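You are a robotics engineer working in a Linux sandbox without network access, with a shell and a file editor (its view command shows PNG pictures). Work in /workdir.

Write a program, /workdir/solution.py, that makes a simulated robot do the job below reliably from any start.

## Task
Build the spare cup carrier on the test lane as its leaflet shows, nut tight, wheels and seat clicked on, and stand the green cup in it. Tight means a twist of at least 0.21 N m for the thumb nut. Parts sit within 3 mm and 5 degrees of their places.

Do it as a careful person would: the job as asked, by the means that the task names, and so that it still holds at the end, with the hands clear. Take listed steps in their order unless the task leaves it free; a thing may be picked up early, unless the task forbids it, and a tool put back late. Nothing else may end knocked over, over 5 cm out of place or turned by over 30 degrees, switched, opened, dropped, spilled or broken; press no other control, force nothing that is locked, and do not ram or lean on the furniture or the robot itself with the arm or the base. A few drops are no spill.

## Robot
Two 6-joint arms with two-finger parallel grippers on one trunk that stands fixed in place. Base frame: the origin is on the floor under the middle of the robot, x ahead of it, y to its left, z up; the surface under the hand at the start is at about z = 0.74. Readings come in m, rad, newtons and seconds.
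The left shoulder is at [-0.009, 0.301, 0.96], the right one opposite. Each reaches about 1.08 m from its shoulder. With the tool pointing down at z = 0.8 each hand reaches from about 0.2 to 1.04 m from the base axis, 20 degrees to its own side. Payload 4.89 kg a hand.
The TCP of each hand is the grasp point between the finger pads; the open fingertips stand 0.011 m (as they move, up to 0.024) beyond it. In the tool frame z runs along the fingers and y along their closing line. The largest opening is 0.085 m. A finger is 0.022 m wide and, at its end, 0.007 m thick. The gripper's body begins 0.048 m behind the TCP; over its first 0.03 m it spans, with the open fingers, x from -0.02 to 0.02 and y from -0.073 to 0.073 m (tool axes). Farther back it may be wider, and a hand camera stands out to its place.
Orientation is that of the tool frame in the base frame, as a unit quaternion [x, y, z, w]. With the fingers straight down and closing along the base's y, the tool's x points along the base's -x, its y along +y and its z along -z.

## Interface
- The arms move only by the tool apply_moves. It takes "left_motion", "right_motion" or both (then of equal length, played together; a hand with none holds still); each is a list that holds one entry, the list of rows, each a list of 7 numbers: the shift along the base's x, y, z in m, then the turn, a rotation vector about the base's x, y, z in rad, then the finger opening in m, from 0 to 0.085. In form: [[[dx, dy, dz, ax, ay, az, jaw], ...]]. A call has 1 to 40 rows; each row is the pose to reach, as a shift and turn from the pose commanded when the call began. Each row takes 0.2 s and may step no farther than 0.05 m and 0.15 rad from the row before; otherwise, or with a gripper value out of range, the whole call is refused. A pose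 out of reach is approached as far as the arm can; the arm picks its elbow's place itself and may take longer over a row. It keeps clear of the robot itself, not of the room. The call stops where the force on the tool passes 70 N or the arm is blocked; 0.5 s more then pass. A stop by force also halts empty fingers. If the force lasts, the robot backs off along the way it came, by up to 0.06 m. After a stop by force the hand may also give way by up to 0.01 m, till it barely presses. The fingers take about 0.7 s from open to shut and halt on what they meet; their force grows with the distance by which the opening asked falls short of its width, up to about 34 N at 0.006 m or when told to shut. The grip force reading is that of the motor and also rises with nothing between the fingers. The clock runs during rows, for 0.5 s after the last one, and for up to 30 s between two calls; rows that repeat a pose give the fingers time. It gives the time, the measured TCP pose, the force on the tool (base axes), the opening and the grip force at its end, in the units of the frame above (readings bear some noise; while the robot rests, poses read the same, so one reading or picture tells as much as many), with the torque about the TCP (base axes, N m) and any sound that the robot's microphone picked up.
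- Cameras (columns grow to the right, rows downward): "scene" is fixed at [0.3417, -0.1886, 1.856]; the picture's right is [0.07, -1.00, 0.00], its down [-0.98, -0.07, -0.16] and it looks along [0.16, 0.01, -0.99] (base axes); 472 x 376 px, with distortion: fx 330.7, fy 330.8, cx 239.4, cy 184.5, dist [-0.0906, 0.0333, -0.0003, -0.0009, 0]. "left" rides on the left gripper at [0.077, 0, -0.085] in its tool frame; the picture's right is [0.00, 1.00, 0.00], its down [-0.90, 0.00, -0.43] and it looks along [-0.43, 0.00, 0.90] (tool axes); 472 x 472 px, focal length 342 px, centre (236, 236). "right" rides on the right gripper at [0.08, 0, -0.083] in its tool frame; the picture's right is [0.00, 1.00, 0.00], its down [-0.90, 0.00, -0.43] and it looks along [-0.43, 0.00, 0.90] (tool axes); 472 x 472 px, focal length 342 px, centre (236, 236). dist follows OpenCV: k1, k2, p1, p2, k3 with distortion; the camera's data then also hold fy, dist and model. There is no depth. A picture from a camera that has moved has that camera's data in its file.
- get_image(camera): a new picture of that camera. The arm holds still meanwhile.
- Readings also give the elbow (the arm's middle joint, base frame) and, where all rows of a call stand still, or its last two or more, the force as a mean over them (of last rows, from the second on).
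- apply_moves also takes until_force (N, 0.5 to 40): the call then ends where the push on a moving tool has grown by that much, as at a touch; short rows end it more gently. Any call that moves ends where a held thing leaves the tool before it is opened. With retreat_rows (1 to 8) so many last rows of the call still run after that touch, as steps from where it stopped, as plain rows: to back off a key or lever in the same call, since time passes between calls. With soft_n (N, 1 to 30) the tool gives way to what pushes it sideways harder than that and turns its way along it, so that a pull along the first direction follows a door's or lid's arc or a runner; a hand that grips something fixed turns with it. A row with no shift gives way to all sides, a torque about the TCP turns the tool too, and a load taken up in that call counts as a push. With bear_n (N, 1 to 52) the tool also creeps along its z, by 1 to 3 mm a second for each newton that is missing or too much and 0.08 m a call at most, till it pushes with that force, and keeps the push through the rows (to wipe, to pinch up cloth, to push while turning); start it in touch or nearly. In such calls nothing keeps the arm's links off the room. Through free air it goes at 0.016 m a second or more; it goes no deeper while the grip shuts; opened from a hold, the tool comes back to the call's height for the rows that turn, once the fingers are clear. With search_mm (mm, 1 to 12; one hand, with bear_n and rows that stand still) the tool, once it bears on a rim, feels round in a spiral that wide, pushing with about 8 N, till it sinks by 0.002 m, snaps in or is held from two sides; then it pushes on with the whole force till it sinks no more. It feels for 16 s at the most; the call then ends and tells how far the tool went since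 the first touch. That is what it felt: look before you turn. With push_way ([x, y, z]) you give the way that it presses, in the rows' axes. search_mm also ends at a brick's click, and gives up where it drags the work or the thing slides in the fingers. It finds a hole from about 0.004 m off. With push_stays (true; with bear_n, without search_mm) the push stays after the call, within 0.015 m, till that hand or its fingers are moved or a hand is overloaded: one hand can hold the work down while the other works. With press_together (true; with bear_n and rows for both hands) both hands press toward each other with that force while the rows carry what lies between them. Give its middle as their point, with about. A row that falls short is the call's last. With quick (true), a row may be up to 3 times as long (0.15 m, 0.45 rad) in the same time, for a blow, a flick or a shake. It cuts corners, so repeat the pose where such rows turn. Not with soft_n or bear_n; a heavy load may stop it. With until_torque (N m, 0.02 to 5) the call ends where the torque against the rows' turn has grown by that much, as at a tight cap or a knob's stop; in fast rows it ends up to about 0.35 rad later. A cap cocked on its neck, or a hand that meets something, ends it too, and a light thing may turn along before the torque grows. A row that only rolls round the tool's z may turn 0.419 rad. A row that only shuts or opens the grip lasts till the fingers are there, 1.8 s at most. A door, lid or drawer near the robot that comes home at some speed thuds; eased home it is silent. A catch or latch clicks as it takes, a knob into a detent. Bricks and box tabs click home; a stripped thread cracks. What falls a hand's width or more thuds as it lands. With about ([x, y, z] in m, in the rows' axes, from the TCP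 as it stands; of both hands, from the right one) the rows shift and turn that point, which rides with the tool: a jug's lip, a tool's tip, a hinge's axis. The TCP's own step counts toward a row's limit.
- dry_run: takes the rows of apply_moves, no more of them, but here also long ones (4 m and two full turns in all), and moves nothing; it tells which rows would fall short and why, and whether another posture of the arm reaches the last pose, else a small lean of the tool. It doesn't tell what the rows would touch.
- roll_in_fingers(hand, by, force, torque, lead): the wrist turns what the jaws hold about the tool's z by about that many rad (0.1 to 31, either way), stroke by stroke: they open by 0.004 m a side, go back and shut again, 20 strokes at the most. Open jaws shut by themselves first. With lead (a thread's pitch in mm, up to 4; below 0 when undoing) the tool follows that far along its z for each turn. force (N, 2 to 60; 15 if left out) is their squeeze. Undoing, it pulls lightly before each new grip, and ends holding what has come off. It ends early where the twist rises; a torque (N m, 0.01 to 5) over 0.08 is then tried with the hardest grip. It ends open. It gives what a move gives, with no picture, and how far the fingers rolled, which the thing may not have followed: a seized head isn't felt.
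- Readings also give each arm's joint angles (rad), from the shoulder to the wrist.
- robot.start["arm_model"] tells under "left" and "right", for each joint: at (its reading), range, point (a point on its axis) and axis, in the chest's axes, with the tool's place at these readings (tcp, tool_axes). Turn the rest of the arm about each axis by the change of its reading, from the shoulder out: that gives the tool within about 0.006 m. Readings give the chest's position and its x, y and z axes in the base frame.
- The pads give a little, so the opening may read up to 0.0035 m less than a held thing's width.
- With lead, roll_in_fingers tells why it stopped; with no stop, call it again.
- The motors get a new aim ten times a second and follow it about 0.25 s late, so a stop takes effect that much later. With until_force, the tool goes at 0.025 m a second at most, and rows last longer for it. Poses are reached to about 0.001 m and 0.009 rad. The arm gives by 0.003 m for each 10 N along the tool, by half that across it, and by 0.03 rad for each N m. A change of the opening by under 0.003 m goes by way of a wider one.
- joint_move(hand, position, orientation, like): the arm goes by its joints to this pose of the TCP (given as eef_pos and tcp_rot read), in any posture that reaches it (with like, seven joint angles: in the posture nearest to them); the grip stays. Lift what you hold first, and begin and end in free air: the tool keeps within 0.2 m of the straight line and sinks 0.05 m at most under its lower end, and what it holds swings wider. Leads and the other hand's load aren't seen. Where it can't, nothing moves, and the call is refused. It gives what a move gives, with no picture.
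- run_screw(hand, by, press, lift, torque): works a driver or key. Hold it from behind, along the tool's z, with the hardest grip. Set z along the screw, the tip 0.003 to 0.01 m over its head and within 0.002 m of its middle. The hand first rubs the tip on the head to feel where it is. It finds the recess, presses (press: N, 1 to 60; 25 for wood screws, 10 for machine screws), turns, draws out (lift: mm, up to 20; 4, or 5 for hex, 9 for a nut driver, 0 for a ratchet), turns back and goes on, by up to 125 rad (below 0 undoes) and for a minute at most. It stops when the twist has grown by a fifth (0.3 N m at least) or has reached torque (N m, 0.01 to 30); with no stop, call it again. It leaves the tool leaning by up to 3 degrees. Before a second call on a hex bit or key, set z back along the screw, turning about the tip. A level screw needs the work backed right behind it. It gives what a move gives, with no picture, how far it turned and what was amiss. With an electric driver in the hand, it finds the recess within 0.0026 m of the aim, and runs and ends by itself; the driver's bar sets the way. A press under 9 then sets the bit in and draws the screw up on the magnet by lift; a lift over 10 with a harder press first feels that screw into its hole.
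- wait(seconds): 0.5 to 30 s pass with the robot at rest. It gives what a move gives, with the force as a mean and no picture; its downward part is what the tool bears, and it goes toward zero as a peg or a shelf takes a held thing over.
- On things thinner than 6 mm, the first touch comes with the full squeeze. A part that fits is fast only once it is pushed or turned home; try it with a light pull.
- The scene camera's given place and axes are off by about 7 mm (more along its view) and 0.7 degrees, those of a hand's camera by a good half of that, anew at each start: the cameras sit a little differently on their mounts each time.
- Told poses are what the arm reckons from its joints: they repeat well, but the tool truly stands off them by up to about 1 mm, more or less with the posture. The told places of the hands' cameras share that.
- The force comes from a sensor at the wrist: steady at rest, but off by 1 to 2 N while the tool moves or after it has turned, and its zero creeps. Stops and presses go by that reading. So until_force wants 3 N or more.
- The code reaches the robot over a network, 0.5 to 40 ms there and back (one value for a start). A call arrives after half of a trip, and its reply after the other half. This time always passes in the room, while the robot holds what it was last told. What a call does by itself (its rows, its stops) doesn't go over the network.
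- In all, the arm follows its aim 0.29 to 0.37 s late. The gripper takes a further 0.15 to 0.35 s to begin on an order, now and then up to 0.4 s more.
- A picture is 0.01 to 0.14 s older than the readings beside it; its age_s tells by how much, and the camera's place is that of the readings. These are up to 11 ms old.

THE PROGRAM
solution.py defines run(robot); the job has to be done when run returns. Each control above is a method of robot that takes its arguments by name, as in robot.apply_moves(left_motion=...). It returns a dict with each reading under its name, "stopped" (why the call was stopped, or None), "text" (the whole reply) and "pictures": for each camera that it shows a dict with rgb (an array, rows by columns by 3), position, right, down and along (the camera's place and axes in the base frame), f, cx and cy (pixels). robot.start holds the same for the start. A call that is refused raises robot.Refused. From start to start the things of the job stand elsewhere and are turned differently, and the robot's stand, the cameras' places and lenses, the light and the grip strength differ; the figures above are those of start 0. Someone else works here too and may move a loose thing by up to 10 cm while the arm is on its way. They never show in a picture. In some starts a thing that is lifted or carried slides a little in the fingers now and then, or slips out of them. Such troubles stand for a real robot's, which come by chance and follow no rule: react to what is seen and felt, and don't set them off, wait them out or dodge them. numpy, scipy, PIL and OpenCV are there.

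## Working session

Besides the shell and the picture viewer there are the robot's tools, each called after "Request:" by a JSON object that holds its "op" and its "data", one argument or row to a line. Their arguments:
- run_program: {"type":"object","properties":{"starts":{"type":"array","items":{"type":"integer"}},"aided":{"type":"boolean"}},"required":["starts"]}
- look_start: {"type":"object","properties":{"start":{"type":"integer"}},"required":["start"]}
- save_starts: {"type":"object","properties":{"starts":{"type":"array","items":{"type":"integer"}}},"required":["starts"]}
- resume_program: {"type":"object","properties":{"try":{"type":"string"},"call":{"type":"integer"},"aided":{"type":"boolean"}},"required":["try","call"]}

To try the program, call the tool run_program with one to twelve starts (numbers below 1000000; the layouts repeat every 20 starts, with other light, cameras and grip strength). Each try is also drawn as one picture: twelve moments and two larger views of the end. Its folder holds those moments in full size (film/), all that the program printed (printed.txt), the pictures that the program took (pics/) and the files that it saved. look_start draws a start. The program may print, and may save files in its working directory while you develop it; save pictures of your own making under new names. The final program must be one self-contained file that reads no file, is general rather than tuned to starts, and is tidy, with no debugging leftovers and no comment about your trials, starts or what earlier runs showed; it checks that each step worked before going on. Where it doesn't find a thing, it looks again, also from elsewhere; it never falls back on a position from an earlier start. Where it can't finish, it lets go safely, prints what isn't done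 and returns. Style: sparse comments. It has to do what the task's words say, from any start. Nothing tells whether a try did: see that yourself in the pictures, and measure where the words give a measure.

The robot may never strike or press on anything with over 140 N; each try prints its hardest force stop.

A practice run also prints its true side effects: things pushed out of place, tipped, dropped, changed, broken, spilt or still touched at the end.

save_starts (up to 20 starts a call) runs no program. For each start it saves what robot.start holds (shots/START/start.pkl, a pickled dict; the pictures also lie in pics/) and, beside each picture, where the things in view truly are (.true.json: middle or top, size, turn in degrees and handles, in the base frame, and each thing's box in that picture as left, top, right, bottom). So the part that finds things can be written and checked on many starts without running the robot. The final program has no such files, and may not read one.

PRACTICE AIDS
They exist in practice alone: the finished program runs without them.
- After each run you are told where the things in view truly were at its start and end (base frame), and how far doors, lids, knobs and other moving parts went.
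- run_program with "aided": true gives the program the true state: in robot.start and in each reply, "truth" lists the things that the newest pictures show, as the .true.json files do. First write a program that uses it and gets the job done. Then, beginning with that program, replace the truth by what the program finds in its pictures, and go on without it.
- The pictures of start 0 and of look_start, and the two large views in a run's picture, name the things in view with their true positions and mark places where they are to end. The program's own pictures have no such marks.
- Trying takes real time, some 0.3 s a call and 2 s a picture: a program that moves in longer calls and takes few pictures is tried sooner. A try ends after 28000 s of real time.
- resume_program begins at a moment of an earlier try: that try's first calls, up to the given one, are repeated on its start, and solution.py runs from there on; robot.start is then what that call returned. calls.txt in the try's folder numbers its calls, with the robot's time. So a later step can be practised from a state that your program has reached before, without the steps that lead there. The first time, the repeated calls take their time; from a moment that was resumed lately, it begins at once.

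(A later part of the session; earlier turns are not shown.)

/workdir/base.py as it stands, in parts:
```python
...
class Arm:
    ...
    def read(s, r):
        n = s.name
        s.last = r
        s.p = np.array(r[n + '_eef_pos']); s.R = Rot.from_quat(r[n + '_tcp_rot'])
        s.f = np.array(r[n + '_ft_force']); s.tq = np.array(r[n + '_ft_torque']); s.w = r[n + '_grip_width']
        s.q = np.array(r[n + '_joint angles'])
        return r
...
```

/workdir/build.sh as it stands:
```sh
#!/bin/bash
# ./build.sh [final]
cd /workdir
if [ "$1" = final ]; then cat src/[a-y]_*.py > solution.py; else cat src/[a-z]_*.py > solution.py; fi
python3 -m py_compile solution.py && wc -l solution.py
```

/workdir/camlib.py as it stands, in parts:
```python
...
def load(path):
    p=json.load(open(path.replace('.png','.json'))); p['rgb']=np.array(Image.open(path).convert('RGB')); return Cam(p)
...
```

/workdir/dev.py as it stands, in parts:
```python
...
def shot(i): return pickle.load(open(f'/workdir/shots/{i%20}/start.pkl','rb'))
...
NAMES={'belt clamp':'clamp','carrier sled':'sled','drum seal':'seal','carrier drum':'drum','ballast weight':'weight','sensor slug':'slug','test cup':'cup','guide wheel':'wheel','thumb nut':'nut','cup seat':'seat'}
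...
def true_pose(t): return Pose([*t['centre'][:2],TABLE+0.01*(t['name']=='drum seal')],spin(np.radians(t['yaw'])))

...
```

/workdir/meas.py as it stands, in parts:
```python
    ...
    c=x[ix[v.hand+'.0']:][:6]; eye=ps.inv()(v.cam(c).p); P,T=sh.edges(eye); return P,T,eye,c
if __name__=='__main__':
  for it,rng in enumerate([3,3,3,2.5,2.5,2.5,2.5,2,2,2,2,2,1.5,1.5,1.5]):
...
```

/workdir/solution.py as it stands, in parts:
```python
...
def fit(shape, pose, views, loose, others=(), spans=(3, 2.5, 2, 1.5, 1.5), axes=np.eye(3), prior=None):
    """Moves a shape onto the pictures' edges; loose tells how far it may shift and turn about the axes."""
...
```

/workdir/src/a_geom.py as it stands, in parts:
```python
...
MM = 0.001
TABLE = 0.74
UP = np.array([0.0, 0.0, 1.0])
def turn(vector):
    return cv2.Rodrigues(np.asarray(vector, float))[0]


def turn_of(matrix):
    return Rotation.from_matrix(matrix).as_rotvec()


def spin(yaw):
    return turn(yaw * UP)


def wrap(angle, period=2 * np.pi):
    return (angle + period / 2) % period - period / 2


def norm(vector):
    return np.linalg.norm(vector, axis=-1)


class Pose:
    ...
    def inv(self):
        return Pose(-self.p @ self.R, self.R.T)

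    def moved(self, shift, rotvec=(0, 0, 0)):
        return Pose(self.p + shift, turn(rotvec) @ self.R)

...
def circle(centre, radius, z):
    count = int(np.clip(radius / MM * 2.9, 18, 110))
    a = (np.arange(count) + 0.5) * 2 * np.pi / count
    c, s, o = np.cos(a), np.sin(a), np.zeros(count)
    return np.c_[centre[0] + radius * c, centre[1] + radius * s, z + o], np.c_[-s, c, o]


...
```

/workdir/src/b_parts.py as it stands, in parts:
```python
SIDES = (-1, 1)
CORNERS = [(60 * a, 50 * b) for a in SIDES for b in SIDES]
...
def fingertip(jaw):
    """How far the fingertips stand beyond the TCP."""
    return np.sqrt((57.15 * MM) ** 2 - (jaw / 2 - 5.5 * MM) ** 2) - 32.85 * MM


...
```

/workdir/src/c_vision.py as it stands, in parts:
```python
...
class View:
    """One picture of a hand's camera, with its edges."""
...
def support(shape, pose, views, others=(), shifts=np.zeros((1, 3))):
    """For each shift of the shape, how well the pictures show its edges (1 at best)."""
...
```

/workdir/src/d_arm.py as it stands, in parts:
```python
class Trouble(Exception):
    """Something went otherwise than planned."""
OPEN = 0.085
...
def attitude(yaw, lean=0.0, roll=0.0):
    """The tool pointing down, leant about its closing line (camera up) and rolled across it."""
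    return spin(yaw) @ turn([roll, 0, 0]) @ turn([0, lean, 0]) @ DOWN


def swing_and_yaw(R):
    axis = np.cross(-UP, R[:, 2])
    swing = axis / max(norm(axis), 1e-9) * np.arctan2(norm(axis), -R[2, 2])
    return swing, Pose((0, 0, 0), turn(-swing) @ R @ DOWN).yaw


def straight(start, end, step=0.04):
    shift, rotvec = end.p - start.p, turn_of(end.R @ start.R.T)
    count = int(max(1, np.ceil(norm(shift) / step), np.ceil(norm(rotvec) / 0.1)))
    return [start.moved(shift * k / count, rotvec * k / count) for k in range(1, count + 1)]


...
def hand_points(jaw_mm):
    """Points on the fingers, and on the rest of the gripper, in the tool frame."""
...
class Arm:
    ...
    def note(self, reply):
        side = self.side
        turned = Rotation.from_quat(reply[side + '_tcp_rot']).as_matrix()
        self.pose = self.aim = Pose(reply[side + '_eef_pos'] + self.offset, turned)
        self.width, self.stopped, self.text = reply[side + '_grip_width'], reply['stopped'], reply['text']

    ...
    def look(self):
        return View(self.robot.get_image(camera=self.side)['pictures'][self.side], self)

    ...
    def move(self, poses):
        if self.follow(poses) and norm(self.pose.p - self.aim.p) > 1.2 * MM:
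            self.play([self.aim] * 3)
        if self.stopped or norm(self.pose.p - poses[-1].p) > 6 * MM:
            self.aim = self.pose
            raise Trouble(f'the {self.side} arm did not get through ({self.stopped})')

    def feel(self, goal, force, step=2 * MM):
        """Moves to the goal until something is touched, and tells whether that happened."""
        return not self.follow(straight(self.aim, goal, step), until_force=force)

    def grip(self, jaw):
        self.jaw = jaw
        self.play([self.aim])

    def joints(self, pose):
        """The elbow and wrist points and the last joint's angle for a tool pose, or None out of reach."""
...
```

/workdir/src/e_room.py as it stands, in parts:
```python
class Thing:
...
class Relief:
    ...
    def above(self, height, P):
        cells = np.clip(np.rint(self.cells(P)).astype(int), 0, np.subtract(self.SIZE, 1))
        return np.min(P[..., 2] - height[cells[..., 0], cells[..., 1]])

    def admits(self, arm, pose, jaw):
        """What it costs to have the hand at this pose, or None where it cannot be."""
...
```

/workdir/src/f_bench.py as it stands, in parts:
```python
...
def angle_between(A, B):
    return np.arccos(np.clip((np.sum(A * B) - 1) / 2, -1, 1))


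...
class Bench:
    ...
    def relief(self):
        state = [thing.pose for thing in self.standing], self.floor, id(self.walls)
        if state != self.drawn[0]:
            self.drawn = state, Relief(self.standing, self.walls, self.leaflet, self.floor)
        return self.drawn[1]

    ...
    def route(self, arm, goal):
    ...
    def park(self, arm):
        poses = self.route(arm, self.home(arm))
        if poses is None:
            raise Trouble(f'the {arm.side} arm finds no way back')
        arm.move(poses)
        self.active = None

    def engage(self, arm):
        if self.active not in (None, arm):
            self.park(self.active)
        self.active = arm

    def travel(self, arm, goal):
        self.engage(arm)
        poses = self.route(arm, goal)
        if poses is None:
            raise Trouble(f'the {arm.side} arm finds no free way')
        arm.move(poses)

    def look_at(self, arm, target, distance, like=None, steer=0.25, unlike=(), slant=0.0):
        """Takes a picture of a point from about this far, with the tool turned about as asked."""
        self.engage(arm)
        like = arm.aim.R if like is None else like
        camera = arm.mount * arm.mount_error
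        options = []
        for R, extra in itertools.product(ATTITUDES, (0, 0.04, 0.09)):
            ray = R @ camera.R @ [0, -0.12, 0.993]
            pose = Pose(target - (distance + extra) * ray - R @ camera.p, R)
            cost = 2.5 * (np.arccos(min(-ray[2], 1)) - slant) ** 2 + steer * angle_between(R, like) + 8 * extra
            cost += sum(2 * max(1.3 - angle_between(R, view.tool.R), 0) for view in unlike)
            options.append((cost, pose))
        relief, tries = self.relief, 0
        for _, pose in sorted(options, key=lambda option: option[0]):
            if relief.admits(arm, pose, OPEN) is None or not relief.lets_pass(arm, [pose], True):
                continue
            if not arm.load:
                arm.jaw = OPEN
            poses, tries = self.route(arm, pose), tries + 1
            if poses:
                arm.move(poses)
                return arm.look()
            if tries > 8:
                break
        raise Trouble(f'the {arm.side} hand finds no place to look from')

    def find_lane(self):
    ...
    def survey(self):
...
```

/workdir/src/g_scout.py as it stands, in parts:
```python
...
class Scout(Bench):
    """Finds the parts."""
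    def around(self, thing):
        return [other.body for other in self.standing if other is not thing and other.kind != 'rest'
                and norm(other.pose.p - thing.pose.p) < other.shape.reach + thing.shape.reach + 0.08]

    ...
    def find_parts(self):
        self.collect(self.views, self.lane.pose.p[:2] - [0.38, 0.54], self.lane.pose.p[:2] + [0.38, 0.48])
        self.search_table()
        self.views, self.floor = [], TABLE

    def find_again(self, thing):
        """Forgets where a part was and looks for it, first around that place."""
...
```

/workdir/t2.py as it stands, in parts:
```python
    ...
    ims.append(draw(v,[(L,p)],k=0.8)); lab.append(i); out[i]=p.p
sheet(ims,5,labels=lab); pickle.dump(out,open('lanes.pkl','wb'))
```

```bash
cd /workdir && cat > src/h_grasps.py <<'E'


class Grasp:
    """The tool's pose in the frame of the part that it holds."""

    def __init__(self, width, tip, yaw, lean, out=0, roll=0, cost=0):
        self.width, self.lean, self.cost = width * MM, lean, cost + 1.6 * abs(lean) + 0.25 * (lean < 0)
        R = attitude(yaw, lean, -np.sign(out) * np.radians(roll))
        low_corner = -np.sign(lean) * R[:, 0]
        shift = min(11 * abs(np.sin(lean)), 8)
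        touch = spin(yaw) @ [0, out, tip + (11 - shift) * abs(np.sin(lean))]
        self.pose = Pose((touch - shift * low_corner) * MM - fingertip(self.width) * R[:, 2], R)
        self.wide, self.ajar = min(self.width + 11 * MM, OPEN), min(self.width + 6 * MM, OPEN)


def grasps(width, tip, yaws=(0,), leans=(0, 10, 20, 30, 40, 50, -10, -20, -30), out=0, **options):
    return [Grasp(width, tip, np.radians(yaw), np.radians(lean), side, **options)
            for yaw in yaws for lean in leans for side in {out, -out}]


GRASPS = {
    'clamp': grasps(26, 1.5, (0, 180)) + grasps(75.8, 18, (90, 270), cost=0.5),
    'sled': grasps(16, 9, range(0, 360, 15)),
    'wheel': grasps(21.5, 4.5),
    'seal': grasps(13, 1.2, leans=(0, 10, 20, 28, -10, -20), out=50.3),
    'drum': grasps(25.4, 6.5, range(0, 360, 15), leans=(0, 10, 20, 30, -10, -20)),
    'nut': grasps(27.6, 3),
    'weight': grasps(24.9, 8),
    'slug': grasps(14, 12),
    'seat': grasps(15.4, 14, out=39.3),
    'cup': grasps(5, 86, out=39.6, roll=7),
}


def same_poses(shape, pose):
    """The poses in which a part looks and serves just as in this one."""
    return [pose * Pose((0, 0, 0), spin(yaw)) for yaw in np.radians(range(0, 360, 15 if shape.round else 180))]


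class Transfer:
    """One way to bring a part from where it is to a goal."""

    def __init__(self, cost, arm, grasp, start, goal):
        self.cost, self.arm, self.grasp, self.start, self.goal = cost, arm, grasp, start, goal


def transfers(relief, arms, thing, start, goal, choices):
    """All ways to bring a part from start to goal without a change of grip, the best for each grasp."""
    for arm, grasp in itertools.product(arms, choices):
        ends = []
        for pose, jaw in ((start, grasp.wide), (goal, grasp.ajar)):
            ends.append([])
            for same in same_poses(thing.shape, pose):
                tool = same * grasp.pose
                cost = relief.admits(arm, tool, jaw)
                high = cost is not None and arm.joints(tool.moved(0.08 * UP))
                if high:
                    ends[-1].append((cost, high[1], same))
            if not ends[-1]:
                break
        for cost, twist, same in ends[0] if ends[-1] else ():
            extra, place = min(((other + 0.05 * abs(twist - turned) + 0.04 * abs(turned), place)
                                for other, turned, place in ends[1]), key=lambda entry: entry[0])
            yield Transfer(grasp.cost + cost + extra, arm, grasp, same, place)
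E
cat > t13.py <<'E'
from dev import *
STEPS=[('clamp',(0,0,14.4)),('sled',(0,0,24.4)),*[('wheel',(x,y,31.3)) for x,y in CORNERS],('seal',(0,0,30.8)),('drum',(0,0,36)),('nut',(0,0,54)),*[('weight',(33*s,0,40)) for s in SIDES],*[('slug',(0,38.6*s,40)) for s in SIDES],('seat',(0,0,69)),('cup',(0,0,78.5))]
lanes=pickle.load(open('lanes.pkl','rb'))
class R: pass
def alltruth(i):
    T=[]
    for f in glob.glob(f'shots/{i}/pics/*.true.json'):
        for t in json.load(open(f))['things']:
            if not any(u['name']==t['name'] and norm(np.subtract(u['centre'],t['centre']))<0.003 for u in T): T.append(t)
    return T
def setup(i):
    r=R(); r.start=shot(i); B=Scout(r); B.find_lane(); p=B.lane.pose.p
    B.lane.pose=Pose([0.582+0.05*round((p[0]-0.582)/0.05),-0.09+0.05*round((p[1]+0.09)/0.05),TABLE],spin(np.pi/2)); p=B.lane.pose.p
    B.leaflet=Thing('leaflet',Pose(p+[0.22,0,0],turn([0,-np.pi/3,0])))
    B.walls=[(p+[0,-0.498,0],np.array([0,-1.,0])),(p+[0.375,0,0],np.array([1.,0,0]))]
    for t in alltruth(i):
        if t['name'] in NAMES: B.things.append(Thing(NAMES[t['name']],true_pose(t)))
        if t['name']=='seal rest': B.things.append(Thing('rest',true_pose(t)))
    B.floor=TABLE
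    return B
if __name__=='__main__':
  for i in map(int,sys.argv[1:]) if len(sys.argv)>1 else range(20):
    B=setup(i); out=[]; t0=time.time()
    for kind,at in STEPS:
        goal=B.lane.pose*Pose(np.array(at)*MM); c=[t for t in B.things if t.kind==kind and not t.fixed]
        if not c: out.append(kind+'?'); th=Thing(kind,goal); th.fixed=True; B.things.append(th); continue
        ch=[g for g in GRASPS[kind] if kind!='nut' or g.lean==0]
        best=min(((tr,t) for t in c for tr in transfers(B.relief,B.arms,t,t.pose,goal,ch)),key=lambda e:e[0].cost,default=None)
        if best is None: th=c[0]; out.append(f'{kind}:NONE{(th.pose.p-B.lane.pose.p)[:2].round(2)}')
        else:
            tr,th=best
            if tr.cost>0.35: out.append(f'{kind}:{tr.arm.side[0]}{np.degrees(tr.grasp.lean):.0f}/{tr.cost:.1f}')
        th.pose=goal; th.fixed=True
    print(i,B.lane.pose.p[:2],' '.join(out),round(time.time()-t0))
E
python3 t13.py
```

```text
0 [ 0.582 -0.09 ] wheel:r20/0.6 seal:r10/0.9 weight:l0/0.7 slug:r0/0.6 slug:r0/0.6 cup:r0/0.6 7
1 [ 0.682 -0.14 ] wheel:r20/0.6 seal:r10/0.9 nut:NONE[-0.02 -0.36] weight:r-10/1.2 slug:r0/0.6 slug:r20/1.2 cup:r0/0.6 6
2 [ 0.832 -0.09 ] sled:r10/0.4 wheel:r10/0.4 seal:r10/1.0 drum:l-10/0.6 nut:NONE[ 0.06 -0.4 ] weight:r10/0.5 slug:r0/0.6 slug:r0/1.2 cup:r20/1.2 5
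3 [ 0.682 -0.14 ] wheel:r20/0.6 wheel:r30/0.9 seal:r10/0.9 slug:r0/0.6 slug:r40/1.8 cup:r0/0.6 6
4 [ 0.582 -0.14 ] clamp:r30/2.0 seal:r10/0.9 slug:r0/0.6 slug:r0/0.6 cup:r0/0.6 8
5 [ 0.632 -0.09 ] clamp:r10/0.4 seal:r10/0.9 slug:r0/0.6 slug:r40/1.8 cup:r0/0.6 10
6 [ 0.582 -0.09 ] seal:r10/0.9 slug:r0/0.6 slug:r40/1.8 cup:r20/1.2 11
7 [ 0.732 -0.09 ] seal:l10/0.9 nut:NONE[-0.06 -0.43] slug:r0/0.6 slug:r0/0.6 cup:r0/0.6 9
8 [ 0.732 -0.09 ] wheel:r20/0.6 seal:l10/0.9 slug:r0/0.6 slug:r0/0.6 cup:r0/0.6 10
9 [ 0.682 -0.19 ] clamp:r20/1.2 seal:r10/0.9 nut:NONE[-0.08 -0.02] slug:r0/0.6 slug:r0/0.6 cup:r0/0.6 8
10 [ 0.632 -0.09 ] seal:r10/0.9 slug:r0/0.6 slug:r0/0.6 cup:r0/0.6 9
11 [ 0.682 -0.09 ] wheel:r40/1.2 seal:r10/0.9 weight:r30/1.0 slug:r0/0.6 slug:r10/0.9 cup:r0/0.6 7
12 [ 0.682 -0.09 ] seal:r10/0.9 slug:r0/0.6 slug:r40/1.8 cup:r0/0.6 7
13 [ 0.682 -0.14 ] wheel:r-30/1.1 seal:r10/0.9 weight:r10/0.5 slug:r0/0.6 slug:NONE[-0.08 -0.01] cup:r0/0.6 9
14 [ 0.632 -0.09 ] seal:r10/0.9 nut:NONE[-0.07 -0.38] slug:r0/0.6 slug:r40/1.8 cup:r0/0.6 7
15 [ 0.632 -0.09 ] seal:r10/0.9 weight:r-10/0.6 slug:l0/0.7 slug:r20/1.2 cup:r0/0.6 9
16 [ 0.732 -0.09 ] wheel:r30/0.9 seal:l10/0.9 slug:r0/0.6 slug:r20/1.2 cup:r0/0.6 8
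17 [ 0.732 -0.09 ] clamp:r20/0.6 seal:l10/0.9 slug:r0/0.6 slug:r10/1.0 cup:r0/0.6 7
18 [ 0.632 -0.09 ] clamp:r-30/1.2 seal:r10/0.9 weight:r10/0.5 slug:r0/0.6 slug:r10/0.9 cup:r0/0.6 10
19 [ 0.632 -0.14 ] wheel:r-20/0.8 seal:r10/0.9 slug:r0/0.6 slug:r0/0.6 cup:r0/0.6 7
```

```bash
cd /workdir && python3 - <<'E'
s=open('src/h_grasps.py').read()
s=s.replace("""lean, out=0, roll=0, cost=0):""","""lean, out=0, aside=0, roll=0, cost=0):""")
s=s.replace("""        touch = spin(yaw) @ [0, out, tip""","""        touch = spin(yaw) @ [aside, out, tip""")
s=s.replace("""GRASPS = {
""","""def cylinder_grasps(width, tip):
    off_centre = [grasps(width, tip, leans=(0, 15, -15), aside=5 * side, cost=0.45) for side in SIDES]
    return grasps(width, tip) + off_centre[0] + off_centre[1]


GRASPS = {
""")
for k in ('wheel','nut','weight','slug'): s=s.replace(f"'{k}': grasps(",f"'{k}': cylinder_grasps(")
s=s.replace("self.width, self.lean, self.cost = width * MM, lean, cost + 1.6 * abs(lean) + 0.25 * (lean < 0)","self.width, self.axial = width * MM, lean == out == aside == 0\n        self.cost = cost + 1.6 * abs(lean) + 0.25 * (lean < 0)")
s=s.replace("((start, grasp.wide), (goal, grasp.ajar))","((start, grasp.wide), (goal.moved(MM * UP), grasp.ajar))")
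s=s.replace("""            yield Transfer(grasp.cost + cost + extra, arm, grasp, same, place)""","""            yield Transfer(grasp.cost + cost + extra, arm, grasp, same, place.moved(-MM * UP))""")
open('src/h_grasps.py','w').write(s)
E
sed -i 's/or g.lean==0/or g.axial/; s/{np.degrees(tr.grasp.lean):.0f}/{180-np.degrees(tr.grasp.pose.tilt):.0f}/' t13.py
cat > src/i_job.py <<'E'


class Misplaced(Trouble):
    """A part is not where it was taken to be."""


class Step:
    """A part and its place, in mm in the frame of the thing that takes it."""

    def __init__(self, kind, holder, at, clicks=False):
        self.kind, self.holder, self.seat, self.clicks = kind, holder, Pose(np.array(at) * MM), clicks


STEPS = [
    Step('clamp', 'lane', (0, 0, 14.4)),
    Step('sled', 'clamp', (0, 0, 10)),
    *[Step('wheel', 'sled', (x, y, 6.9), clicks=True) for x, y in CORNERS],
    Step('seal', 'sled', (0, 0, 6.4)),
    Step('drum', 'sled', (0, 0, 11.7)),
    Step('nut', 'sled', (0, 0, 29.6)),
    *[Step('weight', 'clamp', (33 * s, 0, 25.9)) for s in SIDES],
    *[Step('slug', 'drum', (0, 38.6 * s, 4.2)) for s in SIDES],
    Step('seat', 'drum', (0, 0, 32.7), clicks=True),
    Step('cup', 'seat', (0, 0, 9.6)),
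]
THREAD_LENGTH, THREAD_PITCH, NUT_TORQUE = 7.6 * MM, 1.25, 0.3
IN_PLACE = [2 * MM, 2 * MM, 1 * MM, 0.004, 0.004, 0.04]


class Builder(Scout):
    """Puts the carrier together."""

    def hover(self, pose, jaw, load=None):
        """The pose raised till the fingers and a load are clear of what is under them."""
        points = np.vstack([hand_points(round(jaw / MM))[0], *([] if load is None else [load])])
        return pose.moved(max(11 * MM - self.relief.above(self.relief.wide, pose(points)), 20 * MM) * UP)

    def aside(self, arm, hover, thing):
        """A second place to look from, with the tool turned as it is at the hover."""
        ahead = spin(swing_and_yaw(hover.R)[1])
        for shift in ((0.065, 0, 0.035), (0.06, 0.03, 0.05), (0.06, -0.03, 0.05), (0.03, 0.05, 0.05),
                      (0.03, -0.05, 0.05), (0, 0.05, 0.05), (0, -0.05, 0.05), (0.02, 0, 0.05), (0, 0, 0.04)):
            pose = hover.moved(ahead @ shift + 0.5 * min(thing.shape.reach, 0.06) * UP)
            if self.relief.admits(arm, pose, arm.jaw) is not None and self.route(arm, pose):
                return pose
        raise Trouble(f'the {arm.side} hand finds no place to look from')

    def look_from(self, arm, pose):
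        self.travel(arm, pose)
        return arm.look()

    def measure(self, thing, views, loose, reach=4 * MM):
        """Corrects a thing's pose from pictures and tells how well the last of them shows it there."""
        others, pose = self.around(thing), thing.pose
        grid = np.arange(-reach, reach + 1e-6, 0.5 * MM)
        shifts = np.array(list(itertools.product(grid, grid, [0])))
        start = pose.moved(shifts[support(thing.shape, pose, views[:1], others, shifts).argmax()])
        thing.pose = fit(thing.shape, start, views, loose, others, spans=(5, 4, 3, 2, 2, 1.5), prior=pose)[0]
        return support(thing.shape, thing.pose, views[-1:], others)[0]

    def plan(self, things, goal, choices, tried):
        """The best part to bring to the goal and the best way to do it, unlike the ways tried before."""
        def cost(entry):
            way = entry[1]
            tool = way.start * way.grasp.pose
            repeated = sum(max(1 - angle_between(tool.R, R), 0) for R in tried)
            return way.cost + 0.15 * (way.arm is not self.active) + 0.7 * repeated

        ways = [(thing, way) for thing in things
                for way in transfers(self.relief, self.arms, thing, thing.pose, goal, choices)]
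        return min(ways, key=cost, default=(None, None))

    def free_spots(self, thing):
        """Places on the table where a part can be set down and gripped anew, the best first."""
        reach, relief = thing.shape.reach, self.relief
        disc = np.vstack([circle((0, 0), r, 0)[0] for r in np.arange(4 * MM, reach + 0.032, 0.012)])
        spots = []
        for x, y in itertools.product(np.arange(-0.26, 0.2, 0.02), np.arange(-0.34, 0.34, 0.02)):
            spot = self.lane.pose.p + [x, y, 0]
            inside = cv2.pointPolygonTest(self.field, tuple(map(float, spot[:2] / MM)), True) * MM
            if inside > 0.5 * reach and relief.above(relief.wide, spot + disc) > -MM:
                spots.append(spot)
        return sorted(spots, key=lambda spot: norm(spot - thing.pose.p) + 0.8 * norm(spot - self.lane.pose.p))

    def plan_regrip(self, thing, goal, choices, tried):
        for spot in self.free_spots(thing)[:40:2]:
            between = Pose(spot, spin(self.lane.pose.yaw))
            if any(transfers(self.relief, self.arms, thing, between, goal, choices)):
                way = self.plan([thing], between, GRASPS[thing.kind], tried)[1]
                if way:
                    return way
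        raise Trouble(f'there is no way to grip the {thing.kind}')

    def pick(self, thing, way):
        arm, grasp = way.arm, way.grasp
        self.engage(arm)
        thing.pose, arm.jaw = way.start, grasp.wide
        views = []
        for stage in ('aside', 'above'):
            hover = self.hover(thing.pose * grasp.pose, grasp.width)
            views.append(self.look_from(arm, self.aside(arm, hover, thing) if stage == 'aside' else hover))
            if self.measure(thing, views, ON_TABLE) < 0.22:
                raise Misplaced(f'the {thing.kind} is not where it was seen')
        tool = thing.pose * grasp.pose
        hover = Pose([*tool.p[:2], arm.aim.p[2]], tool.R)
        arm.move(straight(arm.aim, hover))
        if arm.feel(tool, 5, step=4 * MM) and arm.pose.p[2] > tool.p[2] + 1.5 * MM:
            arm.withdraw(hover)
            raise Misplaced(f'the fingers met something on their way down to the {thing.kind}')
        arm.grip(0)
        if abs(arm.width - grasp.width) > 3.5 * MM:
            width = arm.width
            arm.grip(grasp.wide)
            arm.withdraw(hover)
            raise Misplaced(f'the fingers closed to {width / MM:.0f} mm on the {thing.kind}')
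        held = arm.pose.inv() * thing.pose
        thing.in_hand = held.moved([0, grasp.pose.inv().p[1] - held.p[1], 0])
        thing.held_width, arm.load = arm.width, thing
        arm.move(straight(arm.aim, arm.aim.moved((hover.p[2] - tool.p[2]) * UP), 0.012))

    def check_hold(self, arm):
        """Looks how the part lies in the fingers."""
        thing, view = arm.load, arm.look()
        if arm.width < thing.held_width - 3 * MM:
            raise Trouble(f'the {thing.kind} has slipped out of the fingers')
        loose = [1.5 * MM, 0.7 * MM, 0.4 * MM, 0.02, 0.02, 0.02]
        pose = fit(thing.shape, view.tool * thing.in_hand, [view], loose, spans=(5, 4, 3, 2, 2, 1.5), axes=view.tool.R)[0]
        thing.in_hand = view.tool.inv() * pose
        return support(thing.shape, pose, [view])[0]

    def lower(self, arm, goal):
        """Carries the part over the goal, lowers it till it touches and tells how far above the goal it is."""
        thing = arm.load
        self.travel(arm, self.hover(goal * thing.in_hand.inv(), arm.width, thing.in_hand(thing.shape.points)))
        self.check_hold(arm)
        tool = goal * thing.in_hand.inv()
        arm.move(straight(arm.aim, Pose([*tool.p[:2], arm.aim.p[2]], tool.R)))
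        arm.feel(tool.moved(-4 * MM * UP), 8)
        return arm.pose.p[2] - tool.p[2]

    def let_go(self, arm, grasp):
        thing = arm.load
        thing.pose, arm.load = arm.pose * thing.in_hand, None
        arm.grip(max(grasp.ajar, arm.width + 5 * MM))
        arm.withdraw(self.hover(arm.aim, grasp.width))

    def tighten(self, arm):
        nut, start = arm.load, arm.pose.p[2]
        nut.pose, arm.load = arm.pose * nut.in_hand, None
        for _ in range(6):
            arm.note(self.robot.roll_in_fingers(hand=arm.side, by=25, lead=THREAD_PITCH, torque=NUT_TORQUE))
            arm.jaw = arm.width
            if arm.stopped:
                break
        tight = 'torque asked for' in (arm.stopped or '')
        nut.pose = nut.pose.moved((arm.pose.p[2] - start) * UP)
        arm.withdraw(self.hover(arm.aim, nut.held_width))
        return tight

    def put_in(self, step, thing, way, holder):
        arm, grasp = way.arm, way.grasp
        self.engage(arm)
        arm.jaw = OPEN
        hover = self.hover(way.goal * grasp.pose, OPEN, grasp.pose.inv()(thing.shape.points))
        views = [self.look_from(arm, self.aside(arm, hover, holder)), self.look_from(arm, hover)]
        yaw = way.goal.yaw - holder.pose.yaw
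        self.measure(holder, views, IN_PLACE)
        goal = Pose(holder.pose(step.seat.p), spin(holder.pose.yaw + yaw))
        self.pick(thing, way)
        if step.kind == 'nut':
            self.lower(arm, goal.moved(THREAD_LENGTH * UP))
            self.tighten(arm)
        else:
            self.lower(arm, goal)
            self.let_go(arm, grasp)
        arm.jaw = OPEN
        views = [self.look_from(arm, self.aside(arm, arm.aim, thing))]
        views.append(self.look_from(arm, hover.moved(0.02 * UP)))
        self.measure(thing, views, IN_PLACE)
        thing.fixed = True

    def install(self, step):
        holder = next(thing for thing in self.things if thing.kind == step.holder)
        choices = [grasp for grasp in GRASPS[step.kind] if grasp.axial or step.kind != 'nut']
        tried = []
        for _ in range(6):
            spare = [thing for thing in self.things if thing.kind == step.kind and not thing.fixed]
            goal = Pose(holder.pose(step.seat.p), spin(holder.pose.yaw))
            thing, way = self.plan(spare, goal, choices, tried)
            try:
                if way:
                    return self.put_in(step, thing, way, holder)
                thing = spare[0]
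                way = self.plan_regrip(thing, goal, choices, tried)
                self.pick(thing, way)
                self.lower(way.arm, way.goal)
                self.let_go(way.arm, way.grasp)
            except Misplaced as trouble:
                print(trouble)
                self.find_again(thing)
        raise Trouble(f'the {step.kind} could not be put in its place')

    def build(self):
        self.survey()
        self.find_parts()
        self.field = cv2.convexHull(np.float32([thing.pose.p[:2] / MM for thing in self.things]))
        for step in STEPS:
            self.install(step)
        self.park(self.active)
E
python3 - <<'E'
s=open('/workdir/src/d_arm.py').read()
s=s.replace("""    def grip(self, jaw):""","""    def withdraw(self, pose):
        self.move(straight(self.aim, pose, 0.012))

    def grip(self, jaw):""")
open('/workdir/src/d_arm.py','w').write(s)
E
cat > src/z_debug.py <<'E'


import pickle, time, traceback
np.set_printoptions(precision=2, suppress=True, linewidth=170)
LOG = []
STATE = {}
def log(*a):
    P = STATE.get('P'); LOG.append(f"[{P.n} p{len(VIEWS) - 1} {P.t:.0f}s] " + ' '.join(str(x) for x in a))
class Proxy:
    def __init__(s, robot):
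        s.r, s.n, s.start, s.Refused = robot, 0, robot.start, robot.Refused
        s.t = 0; s.last = robot.start; s.known = []
    def __getattr__(s, name):
        def call(**kw):
            r = getattr(s.r, name)(**kw); s.n += 1; s.t = r.get('t', s.t); s.last = r
            if r.get('stopped') and 'as much as was asked' not in r['stopped']: log('   !!', name, r['stopped'])
            for l in r['text'].split('\n'):
                if l.startswith('heard'): log('   !!', l)
            if name == 'roll_in_fingers': log('   roll', r.get('fingers rolled'), r[kw['hand'] + '_eef_pos'][2], r['stopped'])
            return r
        return call
VIEWS = []; RECS = []
_init = View.__init__
def init(s, picture, arm):
    _init(s, picture, arm); s.n = len(VIEWS); s.truth = arm.robot.last.get('truth') if arm.robot.n else None
    VIEWS.append((arm.robot.n, arm.side, s.jaw, s.truth))
View.__init__ = init
def dpose(a, b, R=np.eye(3)): return f"d {(a.p - b.p) @ R / MM} rot {np.degrees(turn_of(a.R @ b.R.T) @ R)}"
def raw(pose): return pose.p, pose.R
def wrapm(cls, name):
    def deco(f):
        orig = getattr(cls, name)
        setattr(cls, name, lambda *a, **k: f(orig, *a, **k))
    return deco
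def rec(tag, B, thing, views, pose):
    RECS.append((tag, thing.kind, [v.n for v in views], raw(pose), [(t.kind, raw(t.pose)) for t in B.standing if t is not thing]))
@wrapm(Builder, 'measure')
def _(orig, B, thing, views, *a, **k):
    before = thing.pose; r = orig(B, thing, views, *a, **k)
    log('  measure', thing.kind, len(views), f'{r:.2f}', dpose(thing.pose, before), 'lane', B.lane.pose.inv()(thing.pose.p) / MM, '' if thing.shape.round else f'{np.degrees(wrap(thing.pose.yaw - B.lane.pose.yaw, np.pi)):.1f}')
    rec('measure', B, thing, views, thing.pose); return r
@wrapm(Builder, 'check_hold')
def _(orig, B, arm):
    th = arm.load; before = th.in_hand
    try: r = orig(B, arm)
    finally: RECS.append(('hold', th.kind, [len(VIEWS) - 1], raw(arm.pose * before), []))
    log('  hold', th.kind, r if r is None else f'{r:.2f}', dpose(th.in_hand, before), f'w {arm.width / MM:.1f}/{th.held_width / MM:.1f}'); return r
@wrapm(Builder, 'lower')
def _(orig, B, arm, *a, **k):
    r = orig(B, arm, *a, **k); log(f'  lower gap {r / MM:.1f}', 'touch' if arm.stopped else 'free', np.array(arm.robot.last[arm.side + '_ft_force'])); return r
@wrapm(Builder, 'pick')
def _(orig, B, thing, way):
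    log('pick', thing.kind, way.arm.side, f'lean {180 - np.degrees(way.grasp.pose.tilt):.0f} cost {way.cost:.2f}', (thing.pose.p * 1000).round())
    return orig(B, thing, way)
@wrapm(Builder, 'install')
def _(orig, B, step):
    log('STEP', step.kind); return orig(B, step)
_print = print
def print(*a): log('PRINT', *a); _print(*a)
def run(robot):
    P = STATE['P'] = Proxy(robot); B = None; t0 = time.process_time()
    try:
        B = Builder(P); B.build()
    except Exception: print(traceback.format_exc()[-900:])
    _print('calls', P.n, 'sim', round(P.t), 'cpu', round(time.process_time() - t0))
    open('log.txt', 'w').write('\n'.join(LOG) + '\n')
    pickle.dump(dict(views=VIEWS, recs=RECS, arms={a.side: (a.mount.p, a.mount.R, a.mount_error.p, a.mount_error.R, a.offset) for a in B.arms}, lane=(B.lane.pose.p, B.lane.pose.R)), open('meta.pkl', 'wb'))
E
./build.sh && python3 t13.py 9 13 0
```

```text
1335 solution.py
9 [ 0.682 -0.19 ] clamp:r20/1.2 seal:r20/0.6 nut:NONE[-0.08 -0.02] slug:r0/0.5 slug:r0/0.5 cup:r7/0.6 10
13 [ 0.682 -0.14 ] wheel:r30/1.1 seal:r20/0.6 weight:r10/0.5 slug:r0/0.5 slug:NONE[-0.08 -0.01] cup:r7/0.6 8
0 [ 0.582 -0.09 ] wheel:r20/0.6 seal:l20/0.6 weight:l0/0.6 slug:r0/0.5 slug:r0/0.5 cup:r7/0.6 7
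```

```bash
cd /workdir && cat > t14.py <<'E'
from t13 import *
B=setup(13)
for t in B.things: print(t.kind,((t.pose.p-B.lane.pose.p)[:2]/MM).round(),end='; ')
print()
B=setup(0)
for kind,at in STEPS[:6]:
    th=[t for t in B.things if t.kind==kind and not t.fixed][0]; th.pose=B.lane.pose*Pose(np.array(at)*MM); th.fixed=True
for lean in (0,10):
  g=Grasp(13,1.2,0,np.radians(lean),50.3)
  for jaw in (17,19):
    print(lean,jaw,[a for a in range(0,180) if B.relief.admits(B.right,B.lane.pose*Pose((0,0,0.0318),spin(np.radians(a)))*g.pose,jaw*MM) is not None])
E
python3 t14.py
```

```text
lane [0. 0.]; clamp [-154. -164.]; sled [-214.  145.]; seal [140.  36.]; drum [ 37. 290.]; weight [-176.   13.]; slug [-78.  -9.]; weight [-234. -400.]; slug [-114.  -68.]; cup [ 249. -353.]; wheel [ -47. -340.]; wheel [ -83. -449.]; wheel [-120. -110.]; wheel [-188.  -95.]; nut [-114.   59.]; seat [  27. -218.]; rest [140.  36.]; 
0 17 [34, 146]
0 19 []
10 17 [31, 32, 33, 146, 147, 148, 149, 150, 151, 152, 153, 154, 155, 156]
10 19 [33, 147, 148, 149, 150, 151, 152, 153, 154]
```

```bash
cd /workdir && cat > t14.py <<'E'
from t13 import *
B=setup(13)
for kind,at in STEPS[:11]:
    th=[t for t in B.things if t.kind==kind and not t.fixed][0]; th.pose=B.lane.pose*Pose(np.array(at)*MM); th.fixed=True
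th=[t for t in B.things if t.kind=='slug'][0]
goal=B.lane.pose*Pose((0,0.0386,0.041))
for g in GRASPS['slug']:
    print((g.pose.p/MM).round(1),round(g.cost,2),[sum(B.relief.admits(a,s*g.pose,j) is not None for s in same_poses(th.shape,p)) for a in B.arms for p,j in ((th.pose,g.wide),(goal,g.ajar))])
E
python3 t14.py
```

```text
[ 0.   0.  36.3] 0.0 [0, 2, 0, 2]
[ 2.3  0.  37.8] 0.28 [0, 2, 0, 2]
[ 4.8  0.  38.6] 0.56 [0, 1, 0, 1]
[ 7.4  0.  38.5] 0.84 [0, 0, 0, 0]
[10.2  0.  37.7] 1.12 [0, 0, 0, 1]
[13.5  0.  36. ] 1.4 [0, 0, 0, 1]
[-2.3  0.  37.8] 0.53 [0, 2, 0, 2]
[-4.8  0.  38.6] 0.81 [0, 1, 0, 1]
[-7.4  0.  38.5] 1.09 [0, 0, 0, 0]
[-5.   0.  36.3] 0.45 [0, 3, 0, 2]
[-1.5  0.  38.3] 0.87 [0, 3, 0, 2]
[-8.5  0.  38.3] 1.12 [0, 3, 0, 2]
[ 5.   0.  36.3] 0.45 [0, 3, 0, 3]
[ 8.5  0.  38.3] 0.87 [0, 3, 0, 3]
[ 1.5  0.  38.3] 1.12 [0, 3, 0, 3]
```

```bash
cd /workdir && cat >> t14.py <<'E'
print(th.pose.p-B.lane.pose.p,np.degrees(th.pose.yaw))
g=GRASPS['slug'][9]; R=B.relief
for s in same_poses(th.shape,th.pose):
    p=s*g.pose; f,r=map(p,hand_points(25))
    print(round(np.degrees(s.yaw)),B.right.joints(p) is not None,round(R.above(R.close,f)/MM,1),round(R.above(R.wide,r)/MM,1),end=' | ')
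E
python3 t14.py | tail -2
```

```text
[-0.078 -0.009  0.   ] -111.0
-111 True -61.6 10.3 | -96 True -61.6 10.3 | -81 True -61.6 10.3 | -66 True -61.6 10.3 | -51 True -61.6 10.3 | -36 True -61.6 10.3 | -21 True -22.6 10.3 | -6 True -1.6 10.3 | 9 True -10.6 10.3 | 24 True -22.6 10.3 | 39 True -22.6 10.3 | 54 True -61.6 10.3 | 69 True -61.6 10.3 | 84 True -61.6 10.3 | 99 True -61.6 10.3 | 114 True -61.6 10.3 | 129 True -61.6 10.3 | 144 True -61.6 10.3 | 159 True -61.6 10.3 | 174 True -61.6 10.3 | -171 False -22.6 10.3 | -156 True -61.6 10.3 | -141 True -61.6 10.3 | -126 True -61.6 10.3 | 
```

```bash
cd /workdir && python3 - <<'E'
s=open('src/h_grasps.py').read()
a=s.index("def same_poses"); b=s.index("class Transfer")
s=s[:a]+'''def same_poses(thing, pose):
    """The poses in which a part looks and serves just as in this one."""
    if not thing.shape.round:
        return [pose, pose * Pose((0, 0, 0), spin(np.pi))]
    yaws = np.radians(np.arange(0, 360, 2 if thing.kind == 'seal' else 7.5))
    return [pose * Pose((0, 0, 0), spin(yaw - pose.yaw)) for yaw in yaws]


'''+s[b:]
s=s.replace("same_poses(thing.shape, pose)","same_poses(thing, pose)")
s=s.replace("min(self.width + 6 * MM, OPEN)","min(self.width + (4 if out else 6) * MM, OPEN)")
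s=s.replace('''def transfers(relief, arms, thing, start, goal, choices):
    """All ways to bring a part from start to goal without a change of grip, the best for each grasp."""
    for arm, grasp in itertools.product(arms, choices):''','''def transfers(relief, arms, thing, start, goal, grasp):
    """The ways to bring a part from start to goal with this grasp."""
    for arm in arms:''')
open('src/h_grasps.py','w').write(s)
s=open('src/i_job.py').read()
a=s.index("        def cost(entry):"); b=s.index("    def free_spots")
s=s[:a]+'''        least, best = np.inf, (None, None)
        for grasp, thing in itertools.product(sorted(choices, key=lambda grasp: grasp.cost), things):
            if grasp.cost >= least:
                break
            for way in transfers(self.relief, self.arms, thing, thing.pose, goal, grasp):
                repeated = sum(max(1 - angle_between(way.start.R @ grasp.pose.R, R), 0) for R in tried)
                cost = way.cost + 0.15 * (way.arm is not self.active) + 0.7 * repeated
                if cost < least:
                    least, best = cost, (thing, way)
        return best

'''+s[b:]
s=s.replace("if any(transfers(self.relief, self.arms, thing, between, goal, choices)):","if any(any(transfers(self.relief, self.arms, thing, between, goal, grasp)) for grasp in choices):")
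s=s.replace("max(grasp.ajar, arm.width + 5 * MM)","max(grasp.ajar, arm.width + 4 * MM)")
open('src/i_job.py','w').write(s)
s=open('t13.py').read()
s=s.replace("B=Scout(r)","B=Builder(r)")
s=s.replace("best=min(((tr,t) for t in c for tr in transfers(B.relief,B.arms,t,t.pose,goal,ch)),key=lambda e:e[0].cost,default=None)","th,tr=B.plan(c,goal,ch,[]); best=tr and (tr,th)")
s=s.replace("STEPS=","SEQ=").replace("in STEPS","in SEQ")
open('t13.py','w').write(s)
E
./build.sh && python3 t13.py 9 13 0 2 4
```

```text
1339 solution.py
9 [ 0.682 -0.19 ] clamp:r20/1.2 nut:NONE[-0.08 -0.02] slug:r0/0.5 slug:r0/0.5 cup:r7/0.6 5
13 [ 0.682 -0.14 ] wheel:r30/1.1 weight:r10/0.5 slug:r0/0.5 slug:l0/1.2 cup:r7/0.6 5
0 [ 0.582 -0.09 ] wheel:r20/0.6 slug:r0/0.5 slug:r0/0.5 cup:r7/0.6 3
2 [ 0.832 -0.09 ] sled:r10/0.4 wheel:r10/0.4 seal:r10/0.4 drum:l10/0.6 nut:NONE[ 0.06 -0.4 ] weight:r10/0.5 slug:r0/0.5 slug:r0/0.5 cup:r21/1.2 3
4 [ 0.582 -0.14 ] clamp:r30/2.0 slug:r0/0.5 slug:r0/0.5 cup:r7/0.6 4
```

Request:
{"op": "run_program", "data": {
  "starts": [0],
  "aided": true
}}

```text
start 0: the program ran to its end; ended at 10 s after 4 calls; force stops 0; side effects: none; picture: runs/011_start0/film.png
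truly, at the start (base frame, m): belt clamp middle [0.518, -0.436, 0.761], turned 54.0 degrees; carrier sled middle [0.383, 0.128, 0.761], turned -124.0 degrees; drum seal middle [0.723, -0.013, 0.752], turned -83.0 degrees; carrier drum middle [0.74, 0.245, 0.759], turned -139.0 degrees; ballast weight middle [0.496, -0.137, 0.751], turned -125.0 degrees; sensor slug middle [0.595, -0.409, 0.753], turned 137.0 degrees; ballast weight middle [0.43, -0.435, 0.751], turned 8.0 degrees; sensor slug middle [0.359, -0.475, 0.753], turned 48.0 degrees; test cup middle [0.704, -0.361, 0.793], turned 147.0 degrees; guide wheel middle [0.866, -0.394, 0.747], turned -52.0 degrees; guide wheel middle [0.392, -0.042, 0.747], turned 163.0 degrees; guide wheel middle [0.713, -0.475, 0.747], turned 23.0 degrees; guide wheel middle [0.819, -0.353, 0.747], turned -7.0 degrees; thumb nut middle [0.445, -0.27, 0.747], turned 50.0 degrees; cup seat middle [0.712, -0.187, 0.754], turned 93.0 degrees; seal rest middle [0.723, -0.013, 0.745], turned -83.0 degrees
truly, at the end (base frame, m): belt clamp middle [0.518, -0.436, 0.761], turned 54.0 degrees; carrier sled middle [0.383, 0.128, 0.761], turned -124.0 degrees; drum seal middle [0.723, -0.013, 0.752], turned -83.0 degrees; carrier drum middle [0.74, 0.245, 0.759], turned -139.0 degrees; ballast weight middle [0.496, -0.137, 0.751], turned -125.0 degrees; sensor slug middle [0.595, -0.409, 0.753], turned 137.0 degrees; ballast weight middle [0.43, -0.435, 0.751], turned 8.0 degrees; sensor slug middle [0.359, -0.475, 0.753], turned 48.0 degrees; test cup middle [0.704, -0.361, 0.793], turned 147.0 degrees; guide wheel middle [0.866, -0.394, 0.747], turned -52.0 degrees; guide wheel middle [0.392, -0.042, 0.747], turned 163.0 degrees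; guide wheel middle [0.713, -0.475, 0.747], turned 23.0 degrees; guide wheel middle [0.819, -0.353, 0.747], turned -7.0 degrees; thumb nut middle [0.445, -0.27, 0.747], turned 50.0 degrees; cup seat middle [0.712, -0.187, 0.754], turned 93.0 degrees; seal rest middle [0.723, -0.013, 0.745], turned -83.0 degrees
Traceback (most recent call last):
  File "solution.py", line 1335, in run
    B = Builder(P); B.build()
                    ~~~~~~~^^
  File "solution.py", line 1267, in build
    self.survey()
    ~~~~~~~~~~~^^
  File "solution.py", line 870, in survey
    self.calibrate(arm)
    ~~~~~~~~~~~~~~^^^^^
  File "solution.py", line 832, in calibrate
    views.append(self.look_at(arm, middle, 0.23, attitude(heading + twist, lean), steer=6, unlike=views[-1:]))
                 ~~~~~~~~~~~~^^^^^^^^^^^^^^^^^^^^^^^^^^^^^^^^^^^^^^^^^^^^^^^^^^^^^^^^^^^^^^^^^^^^^^^^^^^^^^^^
  File "solution.py", line 780, in look_at
    arm.move(poses)
    ~~~~~~~~^^^^^^^
  File "solution.py", line 521, in move
    raise Trouble(f'the {self.side} arm did not get through ({self.stopped})')
<run_path>.Trouble: the left arm did not get through (None)

calls 4 sim 10 cpu 4
```

```bash
cd /workdir && python3 - <<'E'
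s=open('src/z_debug.py').read()
s=s.replace("""_print = print
""","""@wrapm(Arm, 'play')
def _(orig, arm, poses, **k):
    r = orig(arm, poses, **k)
    if r and 'bear_n' not in k and norm(arm.pose.p - poses[-1].p) > 1.5 * MM:
        log('   short', len(poses), dpose(arm.pose, poses[-1]), (poses[-1].p * 1000).round(), np.array(arm.robot.last[arm.side + '_joint angles']), [l for l in arm.text.split('\\n') if not l.startswith(('left_', 'right_', 'chest', 't:', 'hardest', 'stops'))])
    return r
_print = print
""")
open('src/z_debug.py','w').write(s)
E
./build.sh; cat runs/011_start0/calls.txt
```

```text
1345 solution.py
1 5.2 s apply_moves
2 5.2 s get_image
3 9.1 s apply_moves
4 10.3 s apply_moves
```

Request:
{"op": "run_program", "data": {
  "starts": [0]
}}

```text
start 0: the program ran to its end; ended at 11 s after 4 calls; force stops 0; side effects: none; picture: runs/012_start0/film.png
truly, at the start (base frame, m): belt clamp middle [0.518, -0.436, 0.761], turned 54.0 degrees; carrier sled middle [0.383, 0.128, 0.761], turned -124.0 degrees; drum seal middle [0.723, -0.013, 0.752], turned -83.0 degrees; carrier drum middle [0.74, 0.245, 0.759], turned -139.0 degrees; ballast weight middle [0.496, -0.137, 0.751], turned -125.0 degrees; sensor slug middle [0.595, -0.409, 0.753], turned 137.0 degrees; ballast weight middle [0.43, -0.435, 0.751], turned 8.0 degrees; sensor slug middle [0.359, -0.475, 0.753], turned 48.0 degrees; test cup middle [0.704, -0.361, 0.793], turned 147.0 degrees; guide wheel middle [0.866, -0.394, 0.747], turned -52.0 degrees; guide wheel middle [0.392, -0.042, 0.747], turned 163.0 degrees; guide wheel middle [0.713, -0.475, 0.747], turned 23.0 degrees; guide wheel middle [0.819, -0.353, 0.747], turned -7.0 degrees; thumb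 nut middle [0.445, -0.27, 0.747], turned 50.0 degrees; cup seat middle [0.712, -0.187, 0.754], turned 93.0 degrees; seal rest middle [0.723, -0.013, 0.745], turned -83.0 degrees
truly, at the end (base frame, m): belt clamp middle [0.518, -0.436, 0.761], turned 54.0 degrees; carrier sled middle [0.383, 0.128, 0.761], turned -124.0 degrees; drum seal middle [0.723, -0.013, 0.752], turned -83.0 degrees; carrier drum middle [0.74, 0.245, 0.759], turned -139.0 degrees; ballast weight middle [0.496, -0.137, 0.751], turned -125.0 degrees; sensor slug middle [0.595, -0.409, 0.753], turned 137.0 degrees; ballast weight middle [0.43, -0.435, 0.751], turned 8.0 degrees; sensor slug middle [0.359, -0.475, 0.753], turned 48.0 degrees; test cup middle [0.704, -0.361, 0.793], turned 147.0 degrees; guide wheel middle [0.866, -0.394, 0.747], turned -52.0 degrees; guide wheel middle [0.392, -0.042, 0.747], turned 163.0 degrees; guide wheel middle [0.713, -0.475, 0.747], turned 23.0 degrees; guide wheel middle [0.819, -0.353, 0.747], turned -7.0 degrees; thumb nut middle [0.445, -0.27, 0.747], turned 50.0 degrees; cup seat middle [0.712, -0.187, 0.754], turned 93.0 degrees; seal rest middle [0.723, -0.013, 0.745], turned -83.0 degrees
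Traceback (most recent call last):
  File "solution.py", line 1341, in run
    B = Builder(P); B.build()
                    ~~~~~~~^^
  File "solution.py", line 1267, in build
    self.survey()
    ~~~~~~~~~~~^^
  File "solution.py", line 870, in survey
    self.calibrate(arm)
    ~~~~~~~~~~~~~~^^^^^
  File "solution.py", line 832, in calibrate
    views.append(self.look_at(arm, middle, 0.23, attitude(heading + twist, lean), steer=6, unlike=views[-1:]))
                 ~~~~~~~~~~~~^^^^^^^^^^^^^^^^^^^^^^^^^^^^^^^^^^^^^^^^^^^^^^^^^^^^^^^^^^^^^^^^^^^^^^^^^^^^^^^^
  File "solution.py", line 780, in look_at
    arm.move(poses)
    ~~~~~~~~^^^^^^^
  File "solution.py", line 521, in move
    raise Trouble(f'the {self.side} arm did not get through ({self.stopped})')
<run_path>.Trouble: the left arm did not get through (None)

calls 4 sim 11 cpu 4
```

```bash
cd /workdir && cat runs/012_start0/log.txt | head -8
```

```text
[3 p2 10s]    short 16 d [ 3.9   6.93 -0.43] rot [-4.71 -1.62  5.25] [ 536. -174.  901.] [ 0.88  0.89  0.    0.94  1.6   2.13 -1.03] ['left hand out of reach, approached as far as the arm can: row 16 (row 16: the arm would meet the other arm; short by 0.008 m and 0.122 rad)', "left joints allow a turn about the tool's z of: [1.92, -4.014]"]
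[4 p2 11s]    short 3 d [ 3.9   7.03 -0.43] rot [-4.65 -1.58  5.37] [ 536. -174.  901.] [ 0.88  0.89  0.    0.94  1.6   2.13 -1.03] ["left joints allow a turn about the tool's z of: [1.92, -4.014]"]
[4 p2 11s] PRINT Traceback (most recent call last):
  File "solution.py", line 1341, in run
    B = Builder(P); B.build()
                    ~~~~~~~^^
  File "solution.py", line 1267, in build
    self.survey()
```

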